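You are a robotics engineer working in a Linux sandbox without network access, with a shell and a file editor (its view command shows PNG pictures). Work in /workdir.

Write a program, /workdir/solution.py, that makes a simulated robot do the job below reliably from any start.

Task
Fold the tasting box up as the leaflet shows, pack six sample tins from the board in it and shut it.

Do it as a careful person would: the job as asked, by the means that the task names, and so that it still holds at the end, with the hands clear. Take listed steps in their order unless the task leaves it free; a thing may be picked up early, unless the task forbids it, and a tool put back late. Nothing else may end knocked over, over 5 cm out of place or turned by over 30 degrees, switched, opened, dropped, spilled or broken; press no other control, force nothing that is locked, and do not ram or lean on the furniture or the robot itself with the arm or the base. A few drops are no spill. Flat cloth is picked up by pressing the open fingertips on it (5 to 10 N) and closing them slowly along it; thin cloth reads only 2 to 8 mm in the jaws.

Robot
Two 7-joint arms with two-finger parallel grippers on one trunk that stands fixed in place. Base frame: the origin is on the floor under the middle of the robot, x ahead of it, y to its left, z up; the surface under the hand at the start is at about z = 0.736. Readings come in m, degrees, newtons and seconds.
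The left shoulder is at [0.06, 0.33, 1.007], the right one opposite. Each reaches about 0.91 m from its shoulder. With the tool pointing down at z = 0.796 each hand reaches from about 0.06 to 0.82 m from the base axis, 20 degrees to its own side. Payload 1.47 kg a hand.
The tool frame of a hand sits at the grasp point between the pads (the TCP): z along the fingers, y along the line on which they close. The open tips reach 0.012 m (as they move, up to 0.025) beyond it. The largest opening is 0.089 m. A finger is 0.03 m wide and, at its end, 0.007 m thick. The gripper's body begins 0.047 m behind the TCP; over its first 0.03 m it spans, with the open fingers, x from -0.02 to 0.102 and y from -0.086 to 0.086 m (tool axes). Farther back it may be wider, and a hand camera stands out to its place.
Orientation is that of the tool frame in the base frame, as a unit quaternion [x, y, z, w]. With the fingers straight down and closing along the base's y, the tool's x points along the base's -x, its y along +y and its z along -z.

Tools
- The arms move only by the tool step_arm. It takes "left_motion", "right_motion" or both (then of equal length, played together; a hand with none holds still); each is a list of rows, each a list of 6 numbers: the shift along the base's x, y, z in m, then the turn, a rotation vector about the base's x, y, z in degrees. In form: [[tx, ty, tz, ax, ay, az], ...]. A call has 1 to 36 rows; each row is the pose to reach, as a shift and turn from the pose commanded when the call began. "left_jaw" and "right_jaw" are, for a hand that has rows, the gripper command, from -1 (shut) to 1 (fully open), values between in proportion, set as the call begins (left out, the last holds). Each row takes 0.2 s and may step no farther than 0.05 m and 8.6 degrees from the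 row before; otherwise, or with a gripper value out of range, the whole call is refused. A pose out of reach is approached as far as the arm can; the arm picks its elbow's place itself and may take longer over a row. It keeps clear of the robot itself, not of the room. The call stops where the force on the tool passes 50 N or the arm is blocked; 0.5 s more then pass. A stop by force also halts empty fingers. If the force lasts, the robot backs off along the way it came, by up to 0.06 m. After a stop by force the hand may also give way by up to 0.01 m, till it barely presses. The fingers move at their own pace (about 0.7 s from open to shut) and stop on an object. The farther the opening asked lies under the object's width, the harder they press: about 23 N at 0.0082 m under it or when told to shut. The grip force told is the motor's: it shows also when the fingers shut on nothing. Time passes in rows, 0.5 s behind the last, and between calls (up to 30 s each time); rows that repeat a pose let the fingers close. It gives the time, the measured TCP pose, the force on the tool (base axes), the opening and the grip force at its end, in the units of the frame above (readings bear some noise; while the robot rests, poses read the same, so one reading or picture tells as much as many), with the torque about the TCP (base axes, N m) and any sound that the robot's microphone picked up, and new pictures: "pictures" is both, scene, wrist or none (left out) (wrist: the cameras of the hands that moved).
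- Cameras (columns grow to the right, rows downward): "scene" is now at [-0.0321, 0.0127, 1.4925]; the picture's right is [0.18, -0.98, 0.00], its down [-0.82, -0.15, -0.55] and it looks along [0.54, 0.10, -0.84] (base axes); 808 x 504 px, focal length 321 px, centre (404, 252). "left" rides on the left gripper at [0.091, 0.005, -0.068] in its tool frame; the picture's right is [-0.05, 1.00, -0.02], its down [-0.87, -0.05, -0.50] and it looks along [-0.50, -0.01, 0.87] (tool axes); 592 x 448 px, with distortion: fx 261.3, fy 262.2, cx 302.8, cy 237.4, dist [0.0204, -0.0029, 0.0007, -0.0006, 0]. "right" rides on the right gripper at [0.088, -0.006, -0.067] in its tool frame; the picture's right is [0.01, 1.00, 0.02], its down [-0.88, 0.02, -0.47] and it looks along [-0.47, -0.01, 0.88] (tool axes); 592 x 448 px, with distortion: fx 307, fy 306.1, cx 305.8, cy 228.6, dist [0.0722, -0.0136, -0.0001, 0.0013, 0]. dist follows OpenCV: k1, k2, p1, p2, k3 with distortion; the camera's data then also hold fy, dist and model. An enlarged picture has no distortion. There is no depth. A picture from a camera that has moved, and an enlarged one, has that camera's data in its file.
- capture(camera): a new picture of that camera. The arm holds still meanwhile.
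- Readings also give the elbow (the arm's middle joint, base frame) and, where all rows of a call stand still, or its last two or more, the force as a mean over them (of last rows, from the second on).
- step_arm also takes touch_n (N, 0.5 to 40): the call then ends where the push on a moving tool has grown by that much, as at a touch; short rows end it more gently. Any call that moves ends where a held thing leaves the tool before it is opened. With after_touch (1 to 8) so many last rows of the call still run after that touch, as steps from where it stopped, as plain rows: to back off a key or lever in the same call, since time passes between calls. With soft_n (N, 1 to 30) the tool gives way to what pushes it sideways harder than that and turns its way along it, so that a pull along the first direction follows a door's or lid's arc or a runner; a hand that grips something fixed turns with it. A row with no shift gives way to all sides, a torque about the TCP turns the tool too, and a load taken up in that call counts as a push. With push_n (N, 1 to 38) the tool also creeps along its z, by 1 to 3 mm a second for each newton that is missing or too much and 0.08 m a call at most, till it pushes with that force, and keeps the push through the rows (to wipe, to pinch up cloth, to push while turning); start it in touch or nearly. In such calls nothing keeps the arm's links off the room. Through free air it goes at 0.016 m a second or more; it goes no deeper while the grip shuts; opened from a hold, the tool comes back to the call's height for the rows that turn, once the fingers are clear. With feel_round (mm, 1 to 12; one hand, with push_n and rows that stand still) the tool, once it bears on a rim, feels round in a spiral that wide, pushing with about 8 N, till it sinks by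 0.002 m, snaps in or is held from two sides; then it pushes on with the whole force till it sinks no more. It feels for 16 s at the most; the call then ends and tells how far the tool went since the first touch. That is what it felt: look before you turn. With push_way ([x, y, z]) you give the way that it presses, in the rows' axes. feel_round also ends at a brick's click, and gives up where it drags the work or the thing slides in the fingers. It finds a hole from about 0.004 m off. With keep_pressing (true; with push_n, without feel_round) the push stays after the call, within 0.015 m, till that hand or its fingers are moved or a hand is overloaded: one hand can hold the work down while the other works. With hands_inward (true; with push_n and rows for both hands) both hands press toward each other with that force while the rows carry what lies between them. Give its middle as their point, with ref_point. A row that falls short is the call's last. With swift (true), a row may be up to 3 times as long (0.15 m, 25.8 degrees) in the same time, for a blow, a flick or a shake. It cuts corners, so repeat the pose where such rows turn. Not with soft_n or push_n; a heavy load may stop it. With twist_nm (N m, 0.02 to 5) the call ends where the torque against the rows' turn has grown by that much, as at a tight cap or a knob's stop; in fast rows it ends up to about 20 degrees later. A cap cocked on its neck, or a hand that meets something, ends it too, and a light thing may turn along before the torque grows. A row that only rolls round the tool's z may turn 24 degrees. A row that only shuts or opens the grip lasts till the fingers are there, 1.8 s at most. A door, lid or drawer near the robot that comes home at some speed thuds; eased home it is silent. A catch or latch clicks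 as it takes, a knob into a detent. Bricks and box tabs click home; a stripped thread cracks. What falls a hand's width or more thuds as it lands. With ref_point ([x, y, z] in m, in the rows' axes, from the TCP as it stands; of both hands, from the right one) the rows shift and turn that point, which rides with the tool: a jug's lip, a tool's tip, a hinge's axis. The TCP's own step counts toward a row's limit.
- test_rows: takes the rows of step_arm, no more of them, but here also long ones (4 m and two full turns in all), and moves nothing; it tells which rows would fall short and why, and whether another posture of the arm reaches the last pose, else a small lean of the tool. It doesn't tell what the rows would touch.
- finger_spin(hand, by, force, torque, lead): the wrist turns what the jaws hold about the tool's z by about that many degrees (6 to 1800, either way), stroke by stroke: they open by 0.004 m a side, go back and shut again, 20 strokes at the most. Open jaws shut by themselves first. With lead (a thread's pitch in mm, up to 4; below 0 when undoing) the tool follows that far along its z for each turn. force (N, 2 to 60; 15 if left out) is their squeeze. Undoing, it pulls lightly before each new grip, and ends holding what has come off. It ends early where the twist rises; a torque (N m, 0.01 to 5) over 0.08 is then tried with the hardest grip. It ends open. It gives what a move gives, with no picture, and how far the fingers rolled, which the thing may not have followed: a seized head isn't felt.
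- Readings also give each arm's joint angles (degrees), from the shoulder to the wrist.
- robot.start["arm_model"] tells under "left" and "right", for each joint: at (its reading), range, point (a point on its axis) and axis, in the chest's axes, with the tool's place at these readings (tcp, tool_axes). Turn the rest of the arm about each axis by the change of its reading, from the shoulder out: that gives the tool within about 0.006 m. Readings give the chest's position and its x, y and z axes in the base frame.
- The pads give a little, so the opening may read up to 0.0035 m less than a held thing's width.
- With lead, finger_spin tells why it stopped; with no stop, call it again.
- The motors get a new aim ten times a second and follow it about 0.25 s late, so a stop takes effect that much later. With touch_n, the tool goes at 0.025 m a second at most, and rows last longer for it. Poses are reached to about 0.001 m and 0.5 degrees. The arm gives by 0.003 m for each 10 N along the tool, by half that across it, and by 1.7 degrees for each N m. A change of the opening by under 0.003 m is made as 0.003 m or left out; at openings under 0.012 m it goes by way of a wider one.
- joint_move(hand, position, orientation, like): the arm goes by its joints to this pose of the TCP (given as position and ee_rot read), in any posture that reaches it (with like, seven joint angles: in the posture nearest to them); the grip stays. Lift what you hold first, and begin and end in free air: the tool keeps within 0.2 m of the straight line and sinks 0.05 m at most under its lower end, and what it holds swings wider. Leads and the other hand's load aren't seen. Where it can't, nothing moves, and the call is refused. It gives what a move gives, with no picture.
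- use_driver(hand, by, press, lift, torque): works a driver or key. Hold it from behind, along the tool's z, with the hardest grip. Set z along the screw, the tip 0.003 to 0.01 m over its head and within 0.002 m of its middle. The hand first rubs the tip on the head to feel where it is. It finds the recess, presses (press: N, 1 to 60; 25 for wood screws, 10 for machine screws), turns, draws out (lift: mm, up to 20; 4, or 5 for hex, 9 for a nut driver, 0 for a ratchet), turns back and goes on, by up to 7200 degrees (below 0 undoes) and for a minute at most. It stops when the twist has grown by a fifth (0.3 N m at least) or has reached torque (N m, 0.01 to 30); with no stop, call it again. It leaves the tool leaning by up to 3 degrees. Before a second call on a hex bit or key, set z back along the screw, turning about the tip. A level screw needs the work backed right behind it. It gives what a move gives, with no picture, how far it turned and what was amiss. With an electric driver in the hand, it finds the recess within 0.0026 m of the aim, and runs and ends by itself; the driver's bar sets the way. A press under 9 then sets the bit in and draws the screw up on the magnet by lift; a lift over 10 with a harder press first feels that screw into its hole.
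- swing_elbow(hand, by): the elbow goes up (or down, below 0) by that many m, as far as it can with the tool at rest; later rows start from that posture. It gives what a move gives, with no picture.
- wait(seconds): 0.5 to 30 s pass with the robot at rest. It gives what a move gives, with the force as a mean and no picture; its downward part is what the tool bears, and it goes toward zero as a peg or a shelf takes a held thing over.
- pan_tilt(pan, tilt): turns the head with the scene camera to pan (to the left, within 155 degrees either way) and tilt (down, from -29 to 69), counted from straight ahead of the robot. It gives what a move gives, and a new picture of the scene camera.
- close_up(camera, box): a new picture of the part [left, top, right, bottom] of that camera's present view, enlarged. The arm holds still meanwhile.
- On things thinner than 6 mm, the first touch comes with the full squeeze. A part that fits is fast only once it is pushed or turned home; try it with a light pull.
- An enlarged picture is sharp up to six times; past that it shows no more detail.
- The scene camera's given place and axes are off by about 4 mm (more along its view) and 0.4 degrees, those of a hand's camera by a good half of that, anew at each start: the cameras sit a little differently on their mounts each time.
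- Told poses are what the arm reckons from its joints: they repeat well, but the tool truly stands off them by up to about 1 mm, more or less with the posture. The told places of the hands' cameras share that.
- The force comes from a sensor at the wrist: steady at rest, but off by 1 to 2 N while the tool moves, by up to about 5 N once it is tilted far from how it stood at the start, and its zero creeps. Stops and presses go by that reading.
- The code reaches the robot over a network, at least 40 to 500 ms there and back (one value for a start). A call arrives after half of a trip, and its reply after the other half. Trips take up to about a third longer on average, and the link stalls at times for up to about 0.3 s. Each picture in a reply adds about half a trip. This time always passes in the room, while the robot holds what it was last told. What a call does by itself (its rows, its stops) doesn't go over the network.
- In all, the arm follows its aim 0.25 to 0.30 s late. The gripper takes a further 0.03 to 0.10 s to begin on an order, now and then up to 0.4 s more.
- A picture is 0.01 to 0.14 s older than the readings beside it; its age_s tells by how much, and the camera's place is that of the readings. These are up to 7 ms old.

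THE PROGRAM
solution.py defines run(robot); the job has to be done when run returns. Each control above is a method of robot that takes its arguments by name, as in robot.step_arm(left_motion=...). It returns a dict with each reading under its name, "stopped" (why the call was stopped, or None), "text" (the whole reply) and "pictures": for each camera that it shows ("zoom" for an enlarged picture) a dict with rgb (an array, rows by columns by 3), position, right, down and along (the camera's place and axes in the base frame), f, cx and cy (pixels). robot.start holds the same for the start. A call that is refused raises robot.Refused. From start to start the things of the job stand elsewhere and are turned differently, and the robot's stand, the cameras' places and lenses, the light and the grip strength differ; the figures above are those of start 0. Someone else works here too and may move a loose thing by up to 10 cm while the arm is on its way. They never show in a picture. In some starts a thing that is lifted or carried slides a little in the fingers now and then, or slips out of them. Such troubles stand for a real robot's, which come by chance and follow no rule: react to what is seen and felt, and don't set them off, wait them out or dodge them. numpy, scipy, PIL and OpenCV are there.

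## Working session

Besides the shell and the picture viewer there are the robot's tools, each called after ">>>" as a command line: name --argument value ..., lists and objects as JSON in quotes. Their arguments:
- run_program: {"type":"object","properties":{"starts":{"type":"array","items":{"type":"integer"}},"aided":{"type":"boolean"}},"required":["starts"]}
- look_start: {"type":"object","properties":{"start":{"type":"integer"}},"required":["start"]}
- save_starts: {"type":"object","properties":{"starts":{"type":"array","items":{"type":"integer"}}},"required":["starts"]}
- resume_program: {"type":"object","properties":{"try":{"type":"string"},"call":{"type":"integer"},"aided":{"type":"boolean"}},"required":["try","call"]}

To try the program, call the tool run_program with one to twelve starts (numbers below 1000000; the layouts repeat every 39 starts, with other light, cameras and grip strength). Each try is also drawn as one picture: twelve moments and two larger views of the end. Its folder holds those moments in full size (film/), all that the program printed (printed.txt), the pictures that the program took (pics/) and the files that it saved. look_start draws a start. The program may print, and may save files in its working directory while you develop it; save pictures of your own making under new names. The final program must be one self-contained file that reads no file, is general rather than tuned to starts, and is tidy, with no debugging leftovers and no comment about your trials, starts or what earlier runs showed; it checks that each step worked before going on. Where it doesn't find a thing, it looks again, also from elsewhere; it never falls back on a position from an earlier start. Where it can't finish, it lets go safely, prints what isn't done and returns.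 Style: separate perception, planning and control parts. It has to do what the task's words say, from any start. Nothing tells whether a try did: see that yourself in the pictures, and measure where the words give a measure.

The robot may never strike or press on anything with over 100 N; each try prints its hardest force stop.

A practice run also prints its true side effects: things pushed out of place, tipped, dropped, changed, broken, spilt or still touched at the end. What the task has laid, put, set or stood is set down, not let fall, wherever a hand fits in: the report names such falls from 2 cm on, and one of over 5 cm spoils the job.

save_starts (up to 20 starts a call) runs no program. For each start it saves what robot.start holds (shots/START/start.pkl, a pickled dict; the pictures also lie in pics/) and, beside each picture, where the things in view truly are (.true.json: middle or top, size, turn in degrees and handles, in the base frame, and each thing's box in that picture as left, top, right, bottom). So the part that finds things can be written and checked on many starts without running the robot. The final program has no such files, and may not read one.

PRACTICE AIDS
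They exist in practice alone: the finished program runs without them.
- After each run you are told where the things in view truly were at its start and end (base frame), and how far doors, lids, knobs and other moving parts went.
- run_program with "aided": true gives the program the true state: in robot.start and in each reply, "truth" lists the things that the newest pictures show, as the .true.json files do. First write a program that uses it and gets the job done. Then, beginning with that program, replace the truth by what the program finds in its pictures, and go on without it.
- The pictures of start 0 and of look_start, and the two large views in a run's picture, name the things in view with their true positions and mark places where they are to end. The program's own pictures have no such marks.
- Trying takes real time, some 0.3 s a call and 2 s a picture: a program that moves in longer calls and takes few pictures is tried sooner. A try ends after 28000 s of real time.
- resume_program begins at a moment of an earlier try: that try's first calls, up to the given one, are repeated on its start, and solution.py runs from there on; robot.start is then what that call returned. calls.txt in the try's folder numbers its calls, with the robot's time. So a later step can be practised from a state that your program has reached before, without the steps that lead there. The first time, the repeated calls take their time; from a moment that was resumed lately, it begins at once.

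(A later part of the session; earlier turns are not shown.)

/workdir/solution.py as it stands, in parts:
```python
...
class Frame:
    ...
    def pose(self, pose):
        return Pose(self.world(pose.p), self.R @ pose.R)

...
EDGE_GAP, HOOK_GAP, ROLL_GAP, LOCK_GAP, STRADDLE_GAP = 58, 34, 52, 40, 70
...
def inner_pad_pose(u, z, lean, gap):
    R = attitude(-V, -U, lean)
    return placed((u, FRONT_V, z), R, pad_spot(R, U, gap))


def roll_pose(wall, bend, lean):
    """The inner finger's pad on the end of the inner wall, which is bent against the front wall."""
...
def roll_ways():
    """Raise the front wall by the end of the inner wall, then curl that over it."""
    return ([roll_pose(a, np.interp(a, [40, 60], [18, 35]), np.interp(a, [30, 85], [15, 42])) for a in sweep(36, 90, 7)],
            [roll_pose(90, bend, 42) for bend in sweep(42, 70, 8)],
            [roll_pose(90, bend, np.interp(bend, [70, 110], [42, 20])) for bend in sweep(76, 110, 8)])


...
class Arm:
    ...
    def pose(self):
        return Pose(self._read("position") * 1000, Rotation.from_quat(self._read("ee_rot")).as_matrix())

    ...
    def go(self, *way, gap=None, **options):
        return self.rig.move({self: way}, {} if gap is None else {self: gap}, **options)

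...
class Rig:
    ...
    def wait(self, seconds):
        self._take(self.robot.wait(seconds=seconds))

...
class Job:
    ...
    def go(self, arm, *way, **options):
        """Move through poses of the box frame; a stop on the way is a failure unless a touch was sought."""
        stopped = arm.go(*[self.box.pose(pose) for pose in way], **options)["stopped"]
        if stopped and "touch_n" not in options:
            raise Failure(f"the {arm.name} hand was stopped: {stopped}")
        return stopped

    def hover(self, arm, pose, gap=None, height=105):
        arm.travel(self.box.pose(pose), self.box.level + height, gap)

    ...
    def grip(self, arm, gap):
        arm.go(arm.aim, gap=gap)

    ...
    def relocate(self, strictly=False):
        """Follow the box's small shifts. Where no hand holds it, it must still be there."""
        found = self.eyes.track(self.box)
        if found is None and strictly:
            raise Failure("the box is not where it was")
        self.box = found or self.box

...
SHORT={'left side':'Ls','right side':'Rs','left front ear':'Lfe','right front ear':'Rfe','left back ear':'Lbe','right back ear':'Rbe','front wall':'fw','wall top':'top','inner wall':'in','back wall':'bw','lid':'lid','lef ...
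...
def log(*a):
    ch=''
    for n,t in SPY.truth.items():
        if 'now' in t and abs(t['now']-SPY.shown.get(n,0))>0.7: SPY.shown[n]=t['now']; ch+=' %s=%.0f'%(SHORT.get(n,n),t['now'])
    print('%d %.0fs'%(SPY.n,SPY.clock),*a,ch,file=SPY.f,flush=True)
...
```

```bash
cd /workdir; cat dev/spy.py; cat dev/build.sh; cat dev/lg.sh dev/ex.sh dev/ed.py
```

```text
# ---------------- dev only
import pickle,time,traceback
np.set_printoptions(suppress=True,precision=1,linewidth=170)
SHORT={'left side':'Ls','right side':'Rs','left front ear':'Lfe','right front ear':'Rfe','left back ear':'Lbe','right back ear':'Rbe','front wall':'fw','wall top':'top','inner wall':'in','back wall':'bw','lid':'lid','left lid wing':'Lw','right lid wing':'Rw','lid flap':'tuck'}
def fmt(a): return '['+' '.join('%.1f'%x for x in a)+']'
class Spy:
    def __init__(s,robot):
        s._r=robot; s.truth={}; s.shown={}; s.clock=0; s.Refused=robot.Refused; s.n=FIRST; s.job=None; s.f=open('log.txt','w')
        s.start=robot.start
        if 'left_position' not in s.start: s.start=robot.wait(seconds=0.5); s.n+=1
        s._take(s.start); globals()['SPY']=s
    def _take(s,r):
        s.clock=r.get('clock',s.clock)
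        for t in r.get('truth') or []: s.truth[t['name'].replace('tasting box ','')]=t
        return r
    def __getattr__(s,name):
        f=getattr(s._r,name)
        def g(**k):
            r=s._take(f(**k)); s.n+=1
            if name in('step_arm','wait'):
                extra=[l for l in r['text'].split('\n') if not l.startswith(('left_','right_','clock','chest','head','left joints','right joints','stops so far'))]
                out=[]
                for n in('left','right'):
                    if n+'_motion' in k or (name=='wait' and s.job.holding) or np.abs(np.subtract(r[n+'_position'],s.shown.get(n,r[n+'_position']))).max()>0.0015:
                        s.shown[n]=r[n+'_position']
                        b=s.job.box; R=Rotation.from_quat(r[n+'_ee_rot']).as_matrix(); gap=r[n+'_finger_gap']*1000
                        out.append('%s%s F%s g%.0f'%(n[0].upper(),fmt(b.local(np.array(r[n+'_position'])*1000+R[:,2]*tip_reach(gap))),fmt(np.array(r[n+'_ft_force'])@b.R),gap))
                log(' ',*out,('> '+' | '.join(extra)[:200]) if extra else '')
            return r
        return g
def log(*a):
    ch=''
    for n,t in SPY.truth.items():
        if 'now' in t and abs(t['now']-SPY.shown.get(n,0))>0.7: SPY.shown[n]=t['now']; ch+=' %s=%.0f'%(SHORT.get(n,n),t['now'])
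    print('%d %.0fs'%(SPY.n,SPY.clock),*a,ch,file=SPY.f,flush=True)
def err(b):
    t=SPY.truth.get('tasting box')
    return '' if not t or b is None else 'err'+fmt([*(b.origin-np.array([*t['centre'][:2],t['foot_top_z'][0]])*1000),wrap(b.yaw-t['yaw']-90)])
def spy_on(cls,name,after):
    f=getattr(cls,name)
    def g(s,*a,**k):
        r=f(s,*a,**k); after(s,r,*a); return r
    setattr(cls,name,g)
FITS=[]
def note_fit(s,r,box):
    log('  fit',fmt([*r[0].origin[:2],r[0].yaw]),'q%.2f'%r[1],err(r[0]))
    FITS.append(dict(n=SPY.n,box=(box.origin,box.yaw,box.folds,box.loose),mount=s.view.mount.copy(),hiders=s.view.hiders,pos=s.view.picture['position'],cx=s.view.picture['cx']))
    pickle.dump(FITS,open('fits.pkl','wb'))
spy_on(Outline,'fit',note_fit)
spy_on(Eyes,'fold_angle',lambda s,r,box,name,a:log('  angle',name,r))
spy_on(Eyes,'calibrate',lambda s,r,*a:log('  calib',err(r),*[fmt(m*[1,1,1,10,10,10]) for m in s.mounts.values()]))
spy_on(Eyes,'tins',lambda s,r,box,*a:log('  tins',*[fmt(box.local(t)) for t in r]))
def run(robot):
    spy=Spy(robot); job=spy.job=Job(spy)
    steps=[s for p in job.steps().values() for s in p]; first=0
    if STATE:
        first,o,yaw,folds,loose,mounts,hold=STATE; job.box=Box(o,yaw,{**job.box.folds,**folds},loose); job.gaze=job.GAZES[0]
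        for m,v in zip(job.eyes.mounts.values(),mounts): m[:]=v
        if hold: job.holding=(getattr(job,hold[0]),*hold[1:])
        job.eyes.table=Table(job.eyes.view('scene'),job.box.level)
    if 'tweak' in globals(): tweak(job)
    try:
        for i,step in list(enumerate(steps))[first:LAST]:
            b=job.box; h=job.holding
            print(repr((SPY.n,(i,b.origin.round(2).tolist(),round(float(b.yaw),2),{k:round(float(v),1) for k,v in b.folds.items() if v},b.loose,[m.round(3).tolist() for m in job.eyes.mounts.values()],h and (h[0].name,*h[1:])))),file=open('states.txt','a'),flush=True)
            log('STEP',i,step[1].__name__,*[a for a in step[2:] if isinstance(a,int)])
            if RETRY or i<2: job.attempt(*step)
            else: step[1](*step[2:])
        print('done')
    except Exception as e:
        log('FAIL',traceback.format_exc()); print('FAIL',i,repr(e))
    log('END'); print(' '.join('%s=%.0f'%(SHORT.get(n,n),t['now']) for n,t in spy.truth.items() if 'now' in t))
    job.eyes.outline(job.box)
DATA=[]
def note_move(s,r,ways,*a):
    for arm in ways:
        if not r['stopped']: DATA.append(dict(n=SPY.n,side=arm.side,aim=tuple(arm.aim),pose=tuple(arm.pose),F=arm.force,T=arm._read('wrist_torque'),q=arm._read('joint angles'),elbow=arm._read('elbow'),gap=arm.gap))
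    pickle.dump(DATA,open('moves.pkl','wb'))
spy_on(Rig,'move',note_move)
#!/bin/bash
# build.sh [last step] [retry 0/1] [run dir, first step]   |  build.sh final
cd /workdir; cat src/a_geometry.py src/b_perception.py src/c_planning.py src/c_ways.py src/d_control.py src/e_job.py > solution.py; cp solution.py dev/full.py
if [ "$1" != final ]; then
  st="(0,None)"; [ -n "$3" ] && st=$(grep "^([0-9]*, ($4," runs/$3*/states.txt | tail -1) && echo "resume $(ls -d runs/$3*) at call $(echo $st | cut -d, -f1 | tr -d '(')"
  echo -e "\n\nLAST=${1:-99}; RETRY=${2:-0}; FIRST,STATE=$st" >> solution.py; cat dev/spy.py >> solution.py
fi
cp solution.py bak/$(date +%d_%H%M%S).py; python3 -m py_compile solution.py; date
#!/bin/bash
# lg.sh run first_step last_step : log without free-air lines
awk -v a=${2:-0} -v b=${3:-99} '/STEP/{s=$4} s>=a&&s<=b' /workdir/runs/$1*/log.txt | python3 -c "
import sys,re
for l in sys.stdin:
    F=re.findall(r'F\[([^]]*)\]',l)
    if len(l.split())<3 or l.startswith((chr(32),chr(60))): continue
    if F and all(abs(float(x))<1.5 for x in F[0].split()) and (len(F)==1) and '=' not in l and '>' not in l: continue
    print(re.sub(r' +',' ',l.rstrip())[:190])"
#!/bin/bash
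grep -v "File\|^  \|^$" /workdir/runs/$1*/log.txt | cut -d' ' -f3- | cut -c1-150 | paste -sd'~' | sed 's/ \+/ /g; s/~ cmd/ cmd/g; s/~/\n/g'
import glob
def sub(old,new,count=1):
    hits=[f for f in glob.glob('/workdir/src/*.py') if old in open(f).read()]
    assert len(hits)==1,(hits,old)
    s=open(hits[0]).read(); assert s.count(old)==count,(s.count(old),old)
    open(hits[0],'w').write(s.replace(old,new))
def between(first,after,new):
    """replace from the start of `first` up to the start of `after`"""
    hits=[f for f in glob.glob('/workdir/src/*.py') if first in open(f).read()]
    assert len(hits)==1,(hits,first)
    s=open(hits[0]).read(); assert s.count(first)==1,first
    i=s.index(first); j=s.index(after,i+1) if after else len(s)
    open(hits[0],'w').write(s[:i]+new+s[j:])
```

```bash
cd /workdir && ls runs | tail -12; ls runs/053_start7 ; dev/lg.sh 053_start7 11 11 | cut -c1-260 | tail -40
```

```text
048_start0
048_start14
048_start4
048_start7
049_start4
050_start4
051_start4
052_start4
053_start0
053_start14
053_start4
053_start7
calls.txt
film
film.png
fits.pkl
log.txt
moves.pkl
pics
printed.txt
solution.py
states.txt
169 270s STEP 11 fold_wing 1
172 275s fit [482.1 130.9 85.1] q1.00 err[0.1 -1.1 -0.7 0.1]
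174 279s R[158.6 -42.4 3.4] F[-8.0 5.0 26.6] g0
175 279s fit [484.6 133.6 85.2] q1.00 err[-0.4 -0.4 -0.7 0.2]
177 281s fit [484.9 133.8 85.1] q1.00 err[-0.1 -1.2 -0.7 0.1]
179 284s L[197.3 96.4 3.2] F[-0.1 1.1 3.4] g58
180 287s L[197.4 90.4 4.8] F[2.5 7.9 0.3] g60 Lw=3
181 289s L[198.1 80.3 23.6] F[3.1 14.0 4.2] g61 R[157.0 -44.0 3.3] F[-6.0 0.5 32.1] g0 Lw=33
182 289s fit [487.4 119.3 85.1] q0.89 err[-1.6 -16.7 -0.7 0.1]
183 291s L[197.1 87.7 42.7] F[-0.2 0.2 0.0] g58 Lw=11
184 293s L[199.6 107.3 1.6] F[-2.1 10.1 17.6] g37 R[172.1 -41.2 5.1] F[-0.4 -0.5 1.6] g0 > stopped in row 9 (left hand): the force on the tool passed its limit at 55 N (the readings are from
184 293s FAIL Traceback (most recent call last):
184 293s END
```

```bash
cd /workdir && ls runs/053_start7/film runs/053_start7/pics | tail -30; grep "^184" runs/053_start7/log.txt | head -2; tail -4 runs/053_start7/calls.txt | cut -c1-900; dev/lg.sh 053_start4 2 2 | tail -12
```

```text
151_zoom.json
151_zoom.png
156_zoom.json
156_zoom.png
163_zoom.json
163_zoom.png
164_zoom.json
164_zoom.png
177_zoom.json
177_zoom.png
187_scene.json
187_scene.png
188_zoom.json
188_zoom.png
190_zoom.json
190_zoom.png
199_scene.json
199_scene.png
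200_zoom.json
200_zoom.png
203_zoom.json
203_zoom.png
206_zoom.json
206_zoom.png
208_zoom.json
208_zoom.png
214_zoom.json
214_zoom.png
217_zoom.json
217_zoom.png
184 293s   L[199.6 107.3 1.6] F[-2.1 10.1 17.6] g37 R[172.1 -41.2 5.1] F[-0.4 -0.5 1.6] g0 > stopped in row 9 (left hand): the force on the tool passed its limit at 55 N (the readings are from after the stop); the commanded pose is now the measured one 
184 293s FAIL Traceback (most recent call last):
182 289.4 s close_up
183 291.0 s step_arm
184 293.3 s step_arm
185 293.4 s close_up
64 101s fit [482.1 171.4 92.3] q1.00 err[0.1 -0.6 -0.7 0.3]
66 105s R[-74.2 -17.9 4.5] F[-6.0 6.6 22.6] g0
67 105s fit [482.3 171.5 92.3] q1.00 err[0.3 -0.5 -0.7 0.3]
69 108s fit [482.4 171.9 92.3] q1.00 err[0.4 -1.1 -0.7 0.3]
71 112s L[11.6 109.7 3.3] F[0.4 1.1 4.3] g58
72 114s L[13.1 102.1 5.5] F[0.7 6.0 -0.6] g59 Ls=3
73 117s L[14.7 90.8 26.2] F[3.9 12.6 3.3] g61 R[-73.0 -21.6 4.9] F[-4.8 2.2 32.8] g0 Ls=30
74 117s fit [486.9 174.0 91.6] q1.00 err[-1.1 -0.0 -0.7 -0.4]
75 118s L[11.2 101.2 44.7] F[0.3 -0.1 -0.1] g58 Ls=10
76 120s L[9.7 116.1 4.0] F[-0.8 2.6 4.4] g35 R[-74.5 -19.8 5.9] F[-1.2 1.2 3.4] g0 > stopped in row 7 (left hand): the force on the tool passed its limit at 74 N (the readings are from after
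76 120s FAIL Traceback (most recent call last):
76 120s END
```

```bash
cd /workdir && dev/lg.sh 053_start14 8 9; echo; dev/lg.sh 053_start0 8 9;  echo; dev/lg.sh 053_start7 9 9; awk '$1>=50 && $1<=66' runs/053_start4/log.txt | cut -c1-420
```

```text
144 274s STEP 8 fold_front_wall
147 277s fit [498.4 274.9 67.4] q1.00 err[0.4 -0.1 -0.2 0.4]
149 280s R[-143.5 -0.3 2.9] F[0.3 0.0 1.8] g58
150 283s R[-138.8 0.2 4.0] F[-10.2 1.8 -0.3] g60
151 286s R[-122.0 -0.7 37.1] F[-13.4 1.3 8.3] g61 top=13 in=34
152 286s fit [498.8 275.1 67.5] q0.99 err[-0.2 -0.9 -0.2 -0.5] in=35
153 287s R[-133.7 -0.3 53.4] F[-0.5 0.8 -0.4] g58 top=-0 in=13
154 293s R[-33.1 9.6 85.1] F[-1.2 0.7 2.1] g34 fw=88 top=9 in=26 Lfe=89 Ls=87
155 295s R[-134.9 9.9 72.7] F[-0.2 0.7 -0.6] g34 fw=42 top=1 in=14 Rs=87
157 298s R[-259.2 -19.9 130.1] F[-0.1 0.5 -0.6] g34 Lfe=83
158 298s angle front wall 40
158 298s STEP 9 lock_front_wall
159 298s fit [499.4 275.9 67.6] q1.00 err[0.4 -0.1 -0.2 -0.4]
162 305s R[-67.5 9.6 66.4] F[-2.6 1.2 1.5] g52 fw=90 top=10 in=26 Lfe=90 Rfe=90
163 307s R[-52.6 9.5 50.5] F[-3.2 1.4 3.9] g53 top=34 in=35 Lfe=92 Rfe=92
164 309s R[-56.2 9.5 36.0] F[-0.9 0.4 3.7] g52 top=69 Lfe=96 Rfe=95
165 311s R[-50.5 9.4 7.4] F[2.4 0.8 1.4] g40 top=97 in=42 Lfe=92 Rfe=92
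166 314s R[-65.0 9.3 3.8] F[-3.1 0.2 -0.5] g9 top=70 in=110 Lfe=90 Rfe=90
167 316s L[40.6 0.6 4.2] F[2.4 1.0 33.0] g0 R[-64.9 9.3 3.8] F[-3.1 0.9 -0.4] g9
168 319s R[-64.4 9.5 7.1] F[0.0 1.3 -0.6] g40 fw=90 in=109
171 321s fit [499.9 276.9 67.6] q0.98 err[0.9 -0.1 -0.2 -0.4]
172 323s R[-62.5 10.1 55.0] F[-0.0 1.2 -0.1] g0 fw=51 top=52 in=66 Lfe=88 Rfe=88
173 326s R[-60.9 9.2 51.1] F[-4.3 1.9 10.4] g0 fw=52 top=54 in=68 Lfe=96 Rfe=96
174 327s R[-61.8 9.6 65.7] F[-0.4 0.6 -1.0] g0 fw=51 top=50 in=64 Lfe=88 Rfe=88
175 328s R[-63.0 45.7 65.7] F[-0.1 -0.0 -0.5] g0 Ls=90
176 328s fit [499.4 275.5 67.6] q0.89 err[0.4 -1.5 -0.2 -0.4]
177 330s R[-62.3 46.5 55.1] F[-0.2 0.4 -0.1] g0 top=52 in=66
178 333s R[-61.0 46.7 51.0] F[-3.5 1.2 9.5] g0 fw=52 top=54 in=68 Lfe=93
179 334s R[-62.7 47.1 65.6] F[0.1 0.9 -0.6] g0 fw=50 top=50 in=64 Lfe=87
180 335s R[-61.4 -47.4 65.4] F[-0.1 0.4 -0.6] g0 Rs=90
181 335s fit [494.5 263.2 67.7] q0.76 err[-4.5 -13.8 -0.2 -0.3]
183 340s R[-61.0 -47.5 49.6] F[-3.8 2.0 8.9] g0 fw=49 top=55 in=68 Rfe=89
183 340s FAIL Traceback (most recent call last):
183 340s END

144 272s STEP 8 fold_front_wall
147 275s fit [487.9 210.8 76.0] q1.00 err[-0.1 -1.2 0.2 0.0]
150 281s R[-138.3 1.1 3.9] F[-9.0 1.9 -0.3] g60
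151 283s R[-123.0 -0.4 35.0] F[-14.4 2.2 8.3] g62 top=15 in=29
152 283s fit [489.0 212.0 76.3] q1.00 err[-0.0 -1.0 0.2 0.3]
153 285s L[40.0 -0.1 4.6] F[0.3 2.0 35.2] g0 R[-133.4 0.2 52.8] F[0.4 0.1 -0.2] g58 top=-0 in=10
154 290s R[-32.4 10.2 85.4] F[-1.0 -0.1 3.1] g35 fw=82 top=18 in=28 Lfe=89 Ls=88
155 292s R[-134.8 10.3 73.1] F[0.1 -0.3 0.0] g34 Rs=87 fw=39 top=7 in=14
157 296s R[-259.3 -19.8 129.3] F[0.0 0.4 0.0] g34 Lfe=83
158 296s angle front wall 40
158 296s STEP 9 lock_front_wall
159 296s fit [489.3 212.5 76.3] q1.00 err[0.3 -0.5 0.2 0.3]
162 302s R[-68.2 9.7 65.6] F[-1.5 0.3 0.6] g51 Rfe=91 fw=90 top=14 in=23 Lfe=90
163 304s R[-53.3 9.6 49.2] F[-2.4 -0.1 3.2] g52 Rfe=92 top=37 in=32 Lfe=91
164 306s R[-56.3 9.7 33.5] F[0.7 -0.8 3.5] g52 Rfe=93 fw=89 top=76 Lfe=93
165 308s R[-50.3 10.5 6.8] F[2.5 0.9 1.8] g41 Rfe=90 fw=90 top=97 in=40 Lfe=90
166 311s R[-65.4 10.5 5.2] F[-2.1 1.2 0.1] g9 Rfe=90 top=71 in=109 Lfe=90
167 313s L[39.7 -0.2 4.6] F[0.5 0.5 34.1] g0 R[-65.3 10.3 5.2] F[-2.5 0.9 0.2] g9
168 315s R[-64.0 10.2 6.9] F[0.1 -0.1 0.2] g40 fw=90 top=73 in=106
169 316s R[-64.7 10.0 65.9] F[0.4 -0.2 0.1] g40 top=74 in=105
171 318s fit [489.7 212.9 76.3] q1.00 err[-0.3 -0.1 0.2 0.3]
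173 322s R[-60.8 10.0 51.7] F[-4.8 2.9 12.8] g0 > heard: click, click fw=91 top=81 in=98

135 222s STEP 9 lock_front_wall
136 222s fit [527.9 191.8 78.4] q1.00 err[-0.1 -0.2 -0.7 0.4]
139 227s R[-67.4 9.2 67.0] F[-1.9 0.0 0.1] g52 Lfe=90 fw=91 top=12 in=23 Rfe=91
140 229s R[-52.0 9.1 51.5] F[-2.6 -0.2 2.5] g53 Lfe=91 top=37 in=29 Rfe=92
141 231s R[-55.1 9.2 37.4] F[-0.1 -1.5 3.0] g52 Lfe=94 top=71 Rfe=95
142 233s R[-50.2 10.0 8.7] F[0.1 -1.3 2.6] g40 Lfe=92 top=98 in=40 Rfe=92
143 235s L[40.1 -0.3 4.7] F[0.9 1.5 33.8] g0 R[-65.8 10.0 5.1] F[-2.5 0.1 -0.2] g9 Lfe=90 top=71 in=109 Rfe=90
144 238s L[40.2 -0.4 4.7] F[1.0 1.3 33.8] g0 R[-65.8 9.9 5.1] F[-2.7 0.1 -0.4] g9
145 239s R[-63.5 9.9 8.2] F[0.1 -0.6 -0.2] g40 fw=90 top=73 in=106
147 242s R[-61.5 10.4 65.9] F[0.2 -0.3 0.0] g0 top=74 in=105
148 242s fit [528.3 192.3 78.3] q1.00 err[0.3 0.3 -0.7 0.3]
150 246s R[-60.4 10.0 51.5] F[-3.9 3.1 12.7] g0 > heard: click, click fw=91 top=81 in=98
50 84s   L[140.6 -0.6 160.7] F[-0.1 0.1 0.0] g88  
51 85s    
53 87s   L[341.2 -40.8 141.2] F[0.2 -0.1 0.0] g88  
54 90s   R[-174.1 -2.4 176.4] F[0.1 0.4 0.0] g89 > right hand out of reach, approached as far as the arm can: row 8 (row 8: joint 6 at its end (1 is at the shoulder); short by 0.007 m and 0.0 degrees) 
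55 91s    
57 94s   R[-175.2 57.3 177.2] F[-0.4 0.3 0.1] g89  
58 95s    
60 98s   R[-313.9 7.9 157.3] F[0.2 0.7 -0.1] g89  
61 98s   fit [491.4 171.5 92.5] q1.00 err[9.4 -0.5 -0.7 0.5] 
61 98s   fit [491.4 171.4 92.4] q1.00 err[9.4 -0.6 -0.7 0.4] 
61 98s   fit [481.5 175.9 92.4] q0.86 err[-0.5 3.9 -0.7 0.4] 
61 98s   fit [484.0 165.9 92.4] q0.65 err[2.0 -6.1 -0.7 0.4] 
61 98s   fit [481.7 172.0 92.8] q1.00 err[-0.3 -0.0 -0.7 0.8] 
61 98s   fit [478.5 170.6 92.8] q0.95 err[-3.5 -1.4 -0.7 0.8] 
61 98s   calib err[0.1 -0.6 -0.7 0.3] [-1.0 2.2 -1.0 -2.9 -1.2 1.7] [0.6 -1.8 1.8 0.8 -1.2 1.3] [0.3 0.8 0.9 -0.8 -0.2 4.4] 
61 98s STEP 2 fold_side 1 
62 100s   L[340.1 -41.0 140.8] F[0.1 0.2 0.1] g88  
63 101s   R[-74.7 -17.3 98.6] F[-0.4 1.1 -0.2] g0  
64 101s   fit [482.1 171.4 92.3] q1.00 err[0.1 -0.6 -0.7 0.3] 
65 103s   R[-75.4 -17.7 21.2] F[-0.5 0.7 -0.1] g0  
66 105s   R[-74.2 -17.9 4.5] F[-6.0 6.6 22.6] g0  
```

```bash
cd /workdir
dev/build.sh 10 0 053_start14 9 && cat >> solution.py <<'E'
def show(tag):
    t=SPY.truth; log(tag,*['%s:%.2f'%(SHORT[n],t[n]['now']) for n in ('front wall','wall top','inner wall')])
def tweak(job):
    self=job
    arm=self.right
    self.relocate()
    self.hover(arm, inner_pad_pose(-165, 112, 10, ROLL_GAP), ROLL_GAP)
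    self.go(arm, roll_pose(30, 18, 15), step=25)
    for way in roll_ways():
        self.go(arm, *way)
    down = [inner_pad_pose(-32, z, lean, LOCK_GAP) for z, lean in ((34, 8), (24, 0), (6, 0))]
    arm.go(*[self.box.pose(pose) for pose in down], step=6, gap=LOCK_GAP); show('down')
    arm.go(*[self.box.pose(inner_pad_pose(-59, 13, 0, 12))] * 6, step=4, gap=0); show('pinch')
    for z in (11,9,7,5,3):
        arm.go(self.box.pose(inner_pad_pose(-59, z, 0, 12))); show(z)
    self.grip(arm,16); show('open')
    for k in range(4):
        self.rig.wait(1); show('w')
    raise SystemExit
E
```

```text
resume runs/053_start14 at call 158
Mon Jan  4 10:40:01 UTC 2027
```

>>> resume_program --try "053_start14" --call 158 --aided true

```text
start 14: the program ran to its end; ended at 328 s after 19 calls; force stops 0; side effects: taster is still touched; taster inner is still touched; picture: runs/054_start14/film.png
truly, at the start (base frame, m): tasting box middle [0.518, 0.314, 0.738], turned -84.0 degrees; sample tin middle [0.651, -0.004, 0.757], turned -154.0 degrees; tasting box inside top [0.52, 0.314, 0.74], turned -84.0 degrees; sample tin middle [0.489, -0.025, 0.757], turned -74.0 degrees; sample tin middle [0.555, -0.004, 0.757], turned -29.0 degrees; sample tin middle [0.616, 0.084, 0.757], turned 39.0 degrees; sample tin middle [0.603, -0.044, 0.757], turned -8.0 degrees; sample tin middle [0.576, -0.099, 0.757], turned 0.0 degrees; tasting box front wall middle [0.425, 0.304, 0.738], turned to -0.0 degrees (shut 90.0, open 0.0); tasting box wall top middle [0.398, 0.302, 0.738], turned to -0.0 degrees (shut 90.0, open 0.0); tasting box inner wall middle [0.371, 0.299, 0.738], turned to 0.0 degrees (shut 90.0, open 0.0); tasting box left front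 ear middle [0.413, 0.414, 0.738], turned to -0.0 degrees (shut 90.0, open 0.0); tasting box right front ear middle [0.435, 0.194, 0.738], turned to -0.0 degrees (shut 90.0, open 0.0); tasting box left side middle [0.507, 0.424, 0.738], turned to 0.0 degrees (shut 90.0, open 0.0); tasting box right side middle [0.529, 0.204, 0.738], turned to 0.0 degrees (shut 90.0, open 0.0); tasting box back wall middle [0.611, 0.323, 0.738], turned to -0.0 degrees (shut 90.0, open 0.0)
truly, at the end (base frame, m): tasting box middle [0.499, 0.276, 0.738], turned -23.0 degrees; sample tin middle [0.651, -0.004, 0.757], turned -154.0 degrees; tasting box inside top [0.5, 0.277, 0.74], turned -23.0 degrees; sample tin middle [0.489, -0.025, 0.757], turned -74.0 degrees; sample tin middle [0.555, -0.004, 0.757], turned -29.0 degrees; sample tin middle [0.616, 0.084, 0.757], turned 39.0 degrees; sample tin middle [0.603, -0.044, 0.757], turned -8.0 degrees; sample tin middle [0.576, -0.099, 0.757], turned 0.0 degrees; tasting box inner wall middle [0.476, 0.219, 0.765], turned to 105.5 degrees (shut 90.0, open 0.0); tasting box front wall middle [0.472, 0.212, 0.763], turned to 89.5 degrees (shut 90.0, open 0.0); tasting box wall top middle [0.474, 0.215, 0.788], turned to 69.8 degrees (shut 90.0, open 0.0); tasting box back wall middle [0.535, 0.362, 0.738], turned to 0.0 degrees (shut 90.0, open 0.0); tasting box left front ear middle [0.421, 0.237, 0.762], turned to 89.6 degrees (shut 90.0, open 0.0); tasting box left back ear middle [0.47, 0.362, 0.762], turned to 83.8 degrees (shut 90.0, open 0.0); tasting box right back ear middle [0.58, 0.316, 0.762], turned to 84.1 degrees (shut 90.0, open 0.0); tasting box right front ear middle [0.526, 0.193, 0.762], turned to 89.6 degrees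 (shut 90.0, open 0.0)
truly, parts that move: tasting box front wall turns from 90 (shut) to 0 (open) degrees: -0 at the start, -0 to 90.6 on the way, 89.5 at the end; tasting box wall top turns from 90 (shut) to 0 (open) degrees: -0 at the start, -0.5 to 97.5 on the way, 69.8 at the end; tasting box inner wall turns from 90 (shut) to 0 (open) degrees: 0 at the start, 0 to 110.8 on the way, 105.5 at the end; tasting box left front ear turns from 90 (shut) to 0 (open) degrees: -0 at the start, -73.9 to 95.2 on the way, 89.6 at the end; tasting box right front ear turns from 90 (shut) to 0 (open) degrees: -0 at the start, -75.7 to 95 on the way, 89.6 at the end; tasting box left side turns from 90 (shut) to 0 (open) degrees: 0 at the start, 0 to 159.5 on the way, 86.7 at the end; tasting box right side turns from 90 (shut) to 0 (open) degrees: 0 at the start, 0 to 160.1 on the way, 86.9 at the end; tasting box back wall turns from 90 (shut) to 0 (open) degrees: -0 at the start, -0 to 1 on the way, 0 at the end
```

```bash
cd /workdir && cut -c1-200 runs/054*/log.txt | tail -32
```

```text
160 298s   fit [499.4 275.9 67.6] q1.00 err[0.4 -0.1 -0.2 -0.4]  Lbe=84 Rbe=84 Ls=87 Rs=87 Lfe=83 Rfe=83
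161 301s   R[-191.0 9.7 107.6] F[-0.3 1.1 0.2] g52   in=14 top=1
162 303s   R[-178.0 10.4 36.3] F[-0.0 0.9 0.1] g52   fw=42
163 305s   R[-69.4 9.2 66.3] F[-2.8 0.9 1.0] g52   Lfe=90 Rfe=90 in=25 top=10 fw=90
164 307s   R[-53.7 9.1 50.6] F[-3.1 0.2 4.1] g53   Lfe=92 Rfe=91 in=35 top=33
165 309s   R[-56.7 9.4 35.8] F[0.4 -0.4 3.7] g53   Lfe=95 Rfe=95 top=69
166 311s   R[-51.8 10.4 6.7] F[2.0 1.4 0.7] g40   Lfe=92 Rfe=92 in=44 top=98
166 311s down fw:90.50 top:97.50 in:43.60 
167 314s   R[-65.8 10.7 8.0] F[7.1 0.2 -8.4] g9   bw=1 Lfe=90 Rfe=90 in=111 top=69
167 314s pinch fw:90.00 top:69.30 in:110.80 
168 315s   R[-65.9 10.6 7.0] F[5.0 0.8 -6.9] g9  
168 315s 11 fw:90.00 top:69.60 in:110.50 
169 316s   R[-66.1 10.5 5.9] F[2.9 1.0 -5.2] g9   bw=0
169 316s 9 fw:90.00 top:69.90 in:110.20 
170 317s   R[-66.2 10.4 5.6] F[0.3 1.7 -3.5] g9   in=110 top=70
170 317s 7 fw:90.00 top:70.00 in:110.10 
171 318s   R[-66.2 10.3 5.6] F[-1.6 2.6 -2.2] g9  
171 318s 5 fw:90.00 top:70.00 in:110.10 
172 319s   R[-66.1 10.4 5.6] F[-3.8 3.2 1.0] g9  
172 319s 3 fw:90.00 top:70.00 in:110.10 
173 321s   R[-66.4 10.6 5.9] F[0.1 0.9 -0.7] g16   in=109 fw=90
173 321s open fw:89.80 top:69.50 in:109.00 
174 323s   L[39.4 0.5 4.1] F[1.0 1.1 33.0] g0 R[-66.4 10.6 5.8] F[-0.0 1.1 -0.7] g16  
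174 323s w fw:89.80 top:69.50 in:108.90 
175 324s   L[39.4 0.5 4.1] F[1.0 0.9 32.9] g0 R[-66.4 10.6 5.8] F[0.0 0.7 -0.9] g16  
175 324s w fw:89.80 top:69.50 in:108.90 
176 326s   L[39.4 0.5 4.1] F[1.0 0.9 33.0] g0 R[-66.1 10.6 5.8] F[2.0 0.9 -1.0] g16   in=106
176 326s w fw:89.50 top:69.70 in:105.60 
177 328s   L[39.4 0.5 4.1] F[1.0 0.9 33.1] g0 R[-66.1 10.6 5.8] F[2.1 1.0 -1.0] g16  
177 328s w fw:89.50 top:69.80 in:105.50 
```

```bash
cd /workdir && dev/build.sh 10 0 053_start14 9 && cat >> solution.py <<'E'
def show(tag):
    t=SPY.truth; log(tag,*['%s:%.2f'%(SHORT[n],t[n]['now']) for n in ('front wall','wall top','inner wall')])
def tweak(job):
    self=job
    arm=self.right
    self.relocate()
    self.hover(arm, inner_pad_pose(-165, 112, 10, ROLL_GAP), ROLL_GAP)
    self.go(arm, roll_pose(30, 18, 15), step=25)
    for way in roll_ways():
        self.go(arm, *way)
    down = [inner_pad_pose(-32, z, lean, LOCK_GAP) for z, lean in ((34, 8), (24, 0), (18, 0))]
    arm.go(*[self.box.pose(pose) for pose in down], step=6, gap=LOCK_GAP); show('down')
    arm.go(*[self.box.pose(inner_pad_pose(-59, 18, 0, 12))] * 6, step=4, gap=0); show('pinch')
    for z in (15,12,9,6,3,0):
        arm.go(self.box.pose(inner_pad_pose(-59, z, 0, 12))); show(z)
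    arm.go(self.box.pose(inner_pad_pose(-59, 9, 0, 12))); show(9)
    self.grip(arm,16); show('open')
    for k in range(3):
        self.rig.wait(1); show('w')
    raise SystemExit
E
```

```text
resume runs/053_start14 at call 158
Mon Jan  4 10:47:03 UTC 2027
```

>>> resume_program --try "053_start14" --call 158 --aided true

```text
start 14: the program ran to its end; ended at 329 s after 20 calls; force stops 0; side effects: taster is still touched; picture: runs/055_start14/film.png
truly, at the start (base frame, m): tasting box middle [0.518, 0.314, 0.738], turned -84.0 degrees; sample tin middle [0.651, -0.004, 0.757], turned -154.0 degrees; tasting box inside top [0.52, 0.314, 0.74], turned -84.0 degrees; sample tin middle [0.489, -0.025, 0.757], turned -74.0 degrees; sample tin middle [0.555, -0.004, 0.757], turned -29.0 degrees; sample tin middle [0.616, 0.084, 0.757], turned 39.0 degrees; sample tin middle [0.603, -0.044, 0.757], turned -8.0 degrees; sample tin middle [0.576, -0.099, 0.757], turned 0.0 degrees; tasting box front wall middle [0.425, 0.304, 0.738], turned to -0.0 degrees (shut 90.0, open 0.0); tasting box wall top middle [0.398, 0.302, 0.738], turned to -0.0 degrees (shut 90.0, open 0.0); tasting box inner wall middle [0.371, 0.299, 0.738], turned to 0.0 degrees (shut 90.0, open 0.0); tasting box left front ear middle [0.413, 0.414, 0.738], turned to -0.0 degrees (shut 90.0, open 0.0); tasting box right front ear middle [0.435, 0.194, 0.738], turned to -0.0 degrees (shut 90.0, open 0.0); tasting box left side middle [0.507, 0.424, 0.738], turned to 0.0 degrees (shut 90.0, open 0.0); tasting box right side middle [0.529, 0.204, 0.738], turned to 0.0 degrees (shut 90.0, open 0.0); tasting box back wall middle [0.611, 0.323, 0.738], turned to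 -0.0 degrees (shut 90.0, open 0.0)
truly, at the end (base frame, m): tasting box middle [0.499, 0.276, 0.738], turned -22.0 degrees; tasting box inside top [0.5, 0.278, 0.74], turned -22.0 degrees; sample tin middle [0.489, -0.025, 0.757], turned -74.0 degrees; sample tin middle [0.555, -0.004, 0.757], turned -29.0 degrees; sample tin middle [0.616, 0.084, 0.757], turned 39.0 degrees; sample tin middle [0.603, -0.044, 0.757], turned -8.0 degrees; sample tin middle [0.576, -0.099, 0.757], turned 0.0 degrees; tasting box wall top middle [0.474, 0.215, 0.787], turned to 75.9 degrees (shut 90.0, open 0.0); tasting box inner wall middle [0.475, 0.219, 0.764], turned to 103.0 degrees (shut 90.0, open 0.0); tasting box front wall middle [0.473, 0.212, 0.763], turned to 89.6 degrees (shut 90.0, open 0.0); tasting box back wall middle [0.535, 0.362, 0.738], turned to 0.0 degrees (shut 90.0, open 0.0); tasting box left front ear middle [0.421, 0.237, 0.762], turned to 89.6 degrees (shut 90.0, open 0.0); tasting box left back ear middle [0.47, 0.362, 0.762], turned to 83.8 degrees (shut 90.0, open 0.0); tasting box right back ear middle [0.58, 0.317, 0.762], turned to 84.1 degrees (shut 90.0, open 0.0); tasting box right front ear middle [0.527, 0.193, 0.762], turned to 89.6 degrees (shut 90.0, open 0.0); tasting box left side middle [0.419, 0.309, 0.763], turned to 90.4 degrees (shut 90.0, open 0.0)
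truly, parts that move: tasting box front wall turns from 90 (shut) to 0 (open) degrees: -0 at the start, -0 to 90.6 on the way, 89.6 at the end; tasting box wall top turns from 90 (shut) to 0 (open) degrees: -0 at the start, -0 to 97.8 on the way, 75.9 at the end; tasting box inner wall turns from 90 (shut) to 0 (open) degrees: 0 at the start, 0 to 104 on the way, 103 at the end; tasting box left front ear turns from 90 (shut) to 0 (open) degrees: -0 at the start, -0 to 94 on the way, 89.6 at the end; tasting box right front ear turns from 90 (shut) to 0 (open) degrees: -0 at the start, -0 to 93.9 on the way, 89.6 at the end; tasting box left side turns from 90 (shut) to 0 (open) degrees: 0 at the start, 0 to 90.4 on the way, 90.4 at the end; tasting box right side turns from 90 (shut) to 0 (open) degrees: 0 at the start, 0 to 90.4 on the way, 90.4 at the end; tasting box back wall turns from 90 (shut) to 0 (open) degrees: -0 at the start, -0 to -0 on the way, 0 at the end
```

```bash
cd /workdir && cut -c1-200 runs/055*/log.txt | tail -26
```

```text
166 311s   R[-51.8 10.2 20.1] F[0.5 0.9 3.5] g40   Ls=90 Rs=90 Lfe=92 Rfe=92 fw=91 top=98 in=37
166 311s down fw:90.60 top:97.80 in:36.70 
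167 314s   R[-62.0 10.5 18.4] F[6.5 0.5 -0.4] g18   Lfe=90 Rfe=90 fw=89 top=82 in=84
167 314s pinch fw:88.60 top:82.30 in:83.50 
168 314s   R[-62.5 10.4 18.4] F[1.3 1.2 4.7] g16   top=80 in=88
168 314s 15 fw:88.70 top:79.80 in:87.50 
169 316s   R[-62.6 10.3 18.4] F[-1.9 1.6 9.3] g16   in=88
169 316s 12 fw:88.70 top:79.40 in:88.20 
170 316s   R[-62.6 10.3 18.4] F[-4.5 2.3 13.4] g16   top=79 in=89
170 316s 9 fw:88.90 top:78.80 in:89.00 
171 318s   R[-62.6 10.4 18.4] F[-6.7 2.5 18.0] g16   top=78 in=90
171 318s 6 fw:89.20 top:77.80 in:90.20 
172 318s   R[-62.5 10.3 18.4] F[-8.9 3.2 22.1] g16   fw=90 top=77 in=92
172 318s 3 fw:89.50 top:76.70 in:91.50 
173 320s   R[-62.4 10.4 18.4] F[-10.1 4.5 26.1] g16   top=76 in=92
173 320s 0 fw:89.70 top:76.00 in:92.40 
174 321s   R[-62.8 10.1 18.5] F[-3.1 2.6 13.2] g15   in=94
174 321s 9 fw:89.20 top:75.60 in:94.00 
175 323s   R[-63.7 10.3 17.9] F[-0.1 0.8 -0.4] g16   top=75 in=104
175 323s open fw:89.60 top:74.90 in:104.00 
176 325s   L[40.2 0.5 4.1] F[1.7 0.9 33.0] g0 R[-63.6 9.9 18.4] F[0.1 1.1 -0.6] g16   in=103
176 325s w fw:89.60 top:75.60 in:103.30 
177 327s   L[40.2 0.5 4.1] F[1.7 0.9 33.0] g0 R[-63.6 9.9 18.5] F[-0.0 1.2 -0.6] g16   top=76
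177 327s w fw:89.60 top:75.80 in:103.10 
178 328s   L[40.2 0.5 4.1] F[1.8 0.9 32.9] g0 R[-63.5 10.0 18.5] F[0.0 1.0 -0.6] g16  
178 328s w fw:89.60 top:75.90 in:103.00 
```

```bash
cd /workdir && dev/build.sh 10 0 053_start14 9 && cat >> solution.py <<'E'
def show(tag):
    t=SPY.truth; log(tag,*['%s:%.2f'%(SHORT[n],t[n]['now']) for n in ('front wall','wall top','inner wall')])
def tweak(job):
    self=job
    arm=self.right
    self.relocate()
    self.hover(arm, inner_pad_pose(-165, 112, 10, ROLL_GAP), ROLL_GAP)
    self.go(arm, roll_pose(30, 18, 15), step=25)
    for way in roll_ways():
        self.go(arm, *way)
    down = [inner_pad_pose(-32, z, lean, LOCK_GAP) for z, lean in ((34, 8), (24, 0), (6, 0))]
    arm.go(*[self.box.pose(pose) for pose in down], step=6, gap=LOCK_GAP); show('down')
    arm.go(*[self.box.pose(inner_pad_pose(-59, 6, 0, 12))] * 3, step=4, gap=0); show('pinch %.2f'%arm.gap)
    arm.go(*[self.box.pose(inner_pad_pose(-60, z, 0, 20)) for z in (6,6,6,18)], gap=20); show('open')
    for u,z in ((-68,18),(-74,18),(-76,15),(-77,12),(-78,9),(-79,6),(-80,3)):
        arm.go(self.box.pose(inner_pad_pose(u, z, 0, 20)),step=4); show(z)
    arm.go(self.box.pose(inner_pad_pose(-56, 18, 0, 20)),step=8); show('off')
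    for k in range(2):
        self.rig.wait(2); show('w')
    raise SystemExit
E
```

```text
resume runs/053_start14 at call 158
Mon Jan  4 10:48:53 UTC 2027
```

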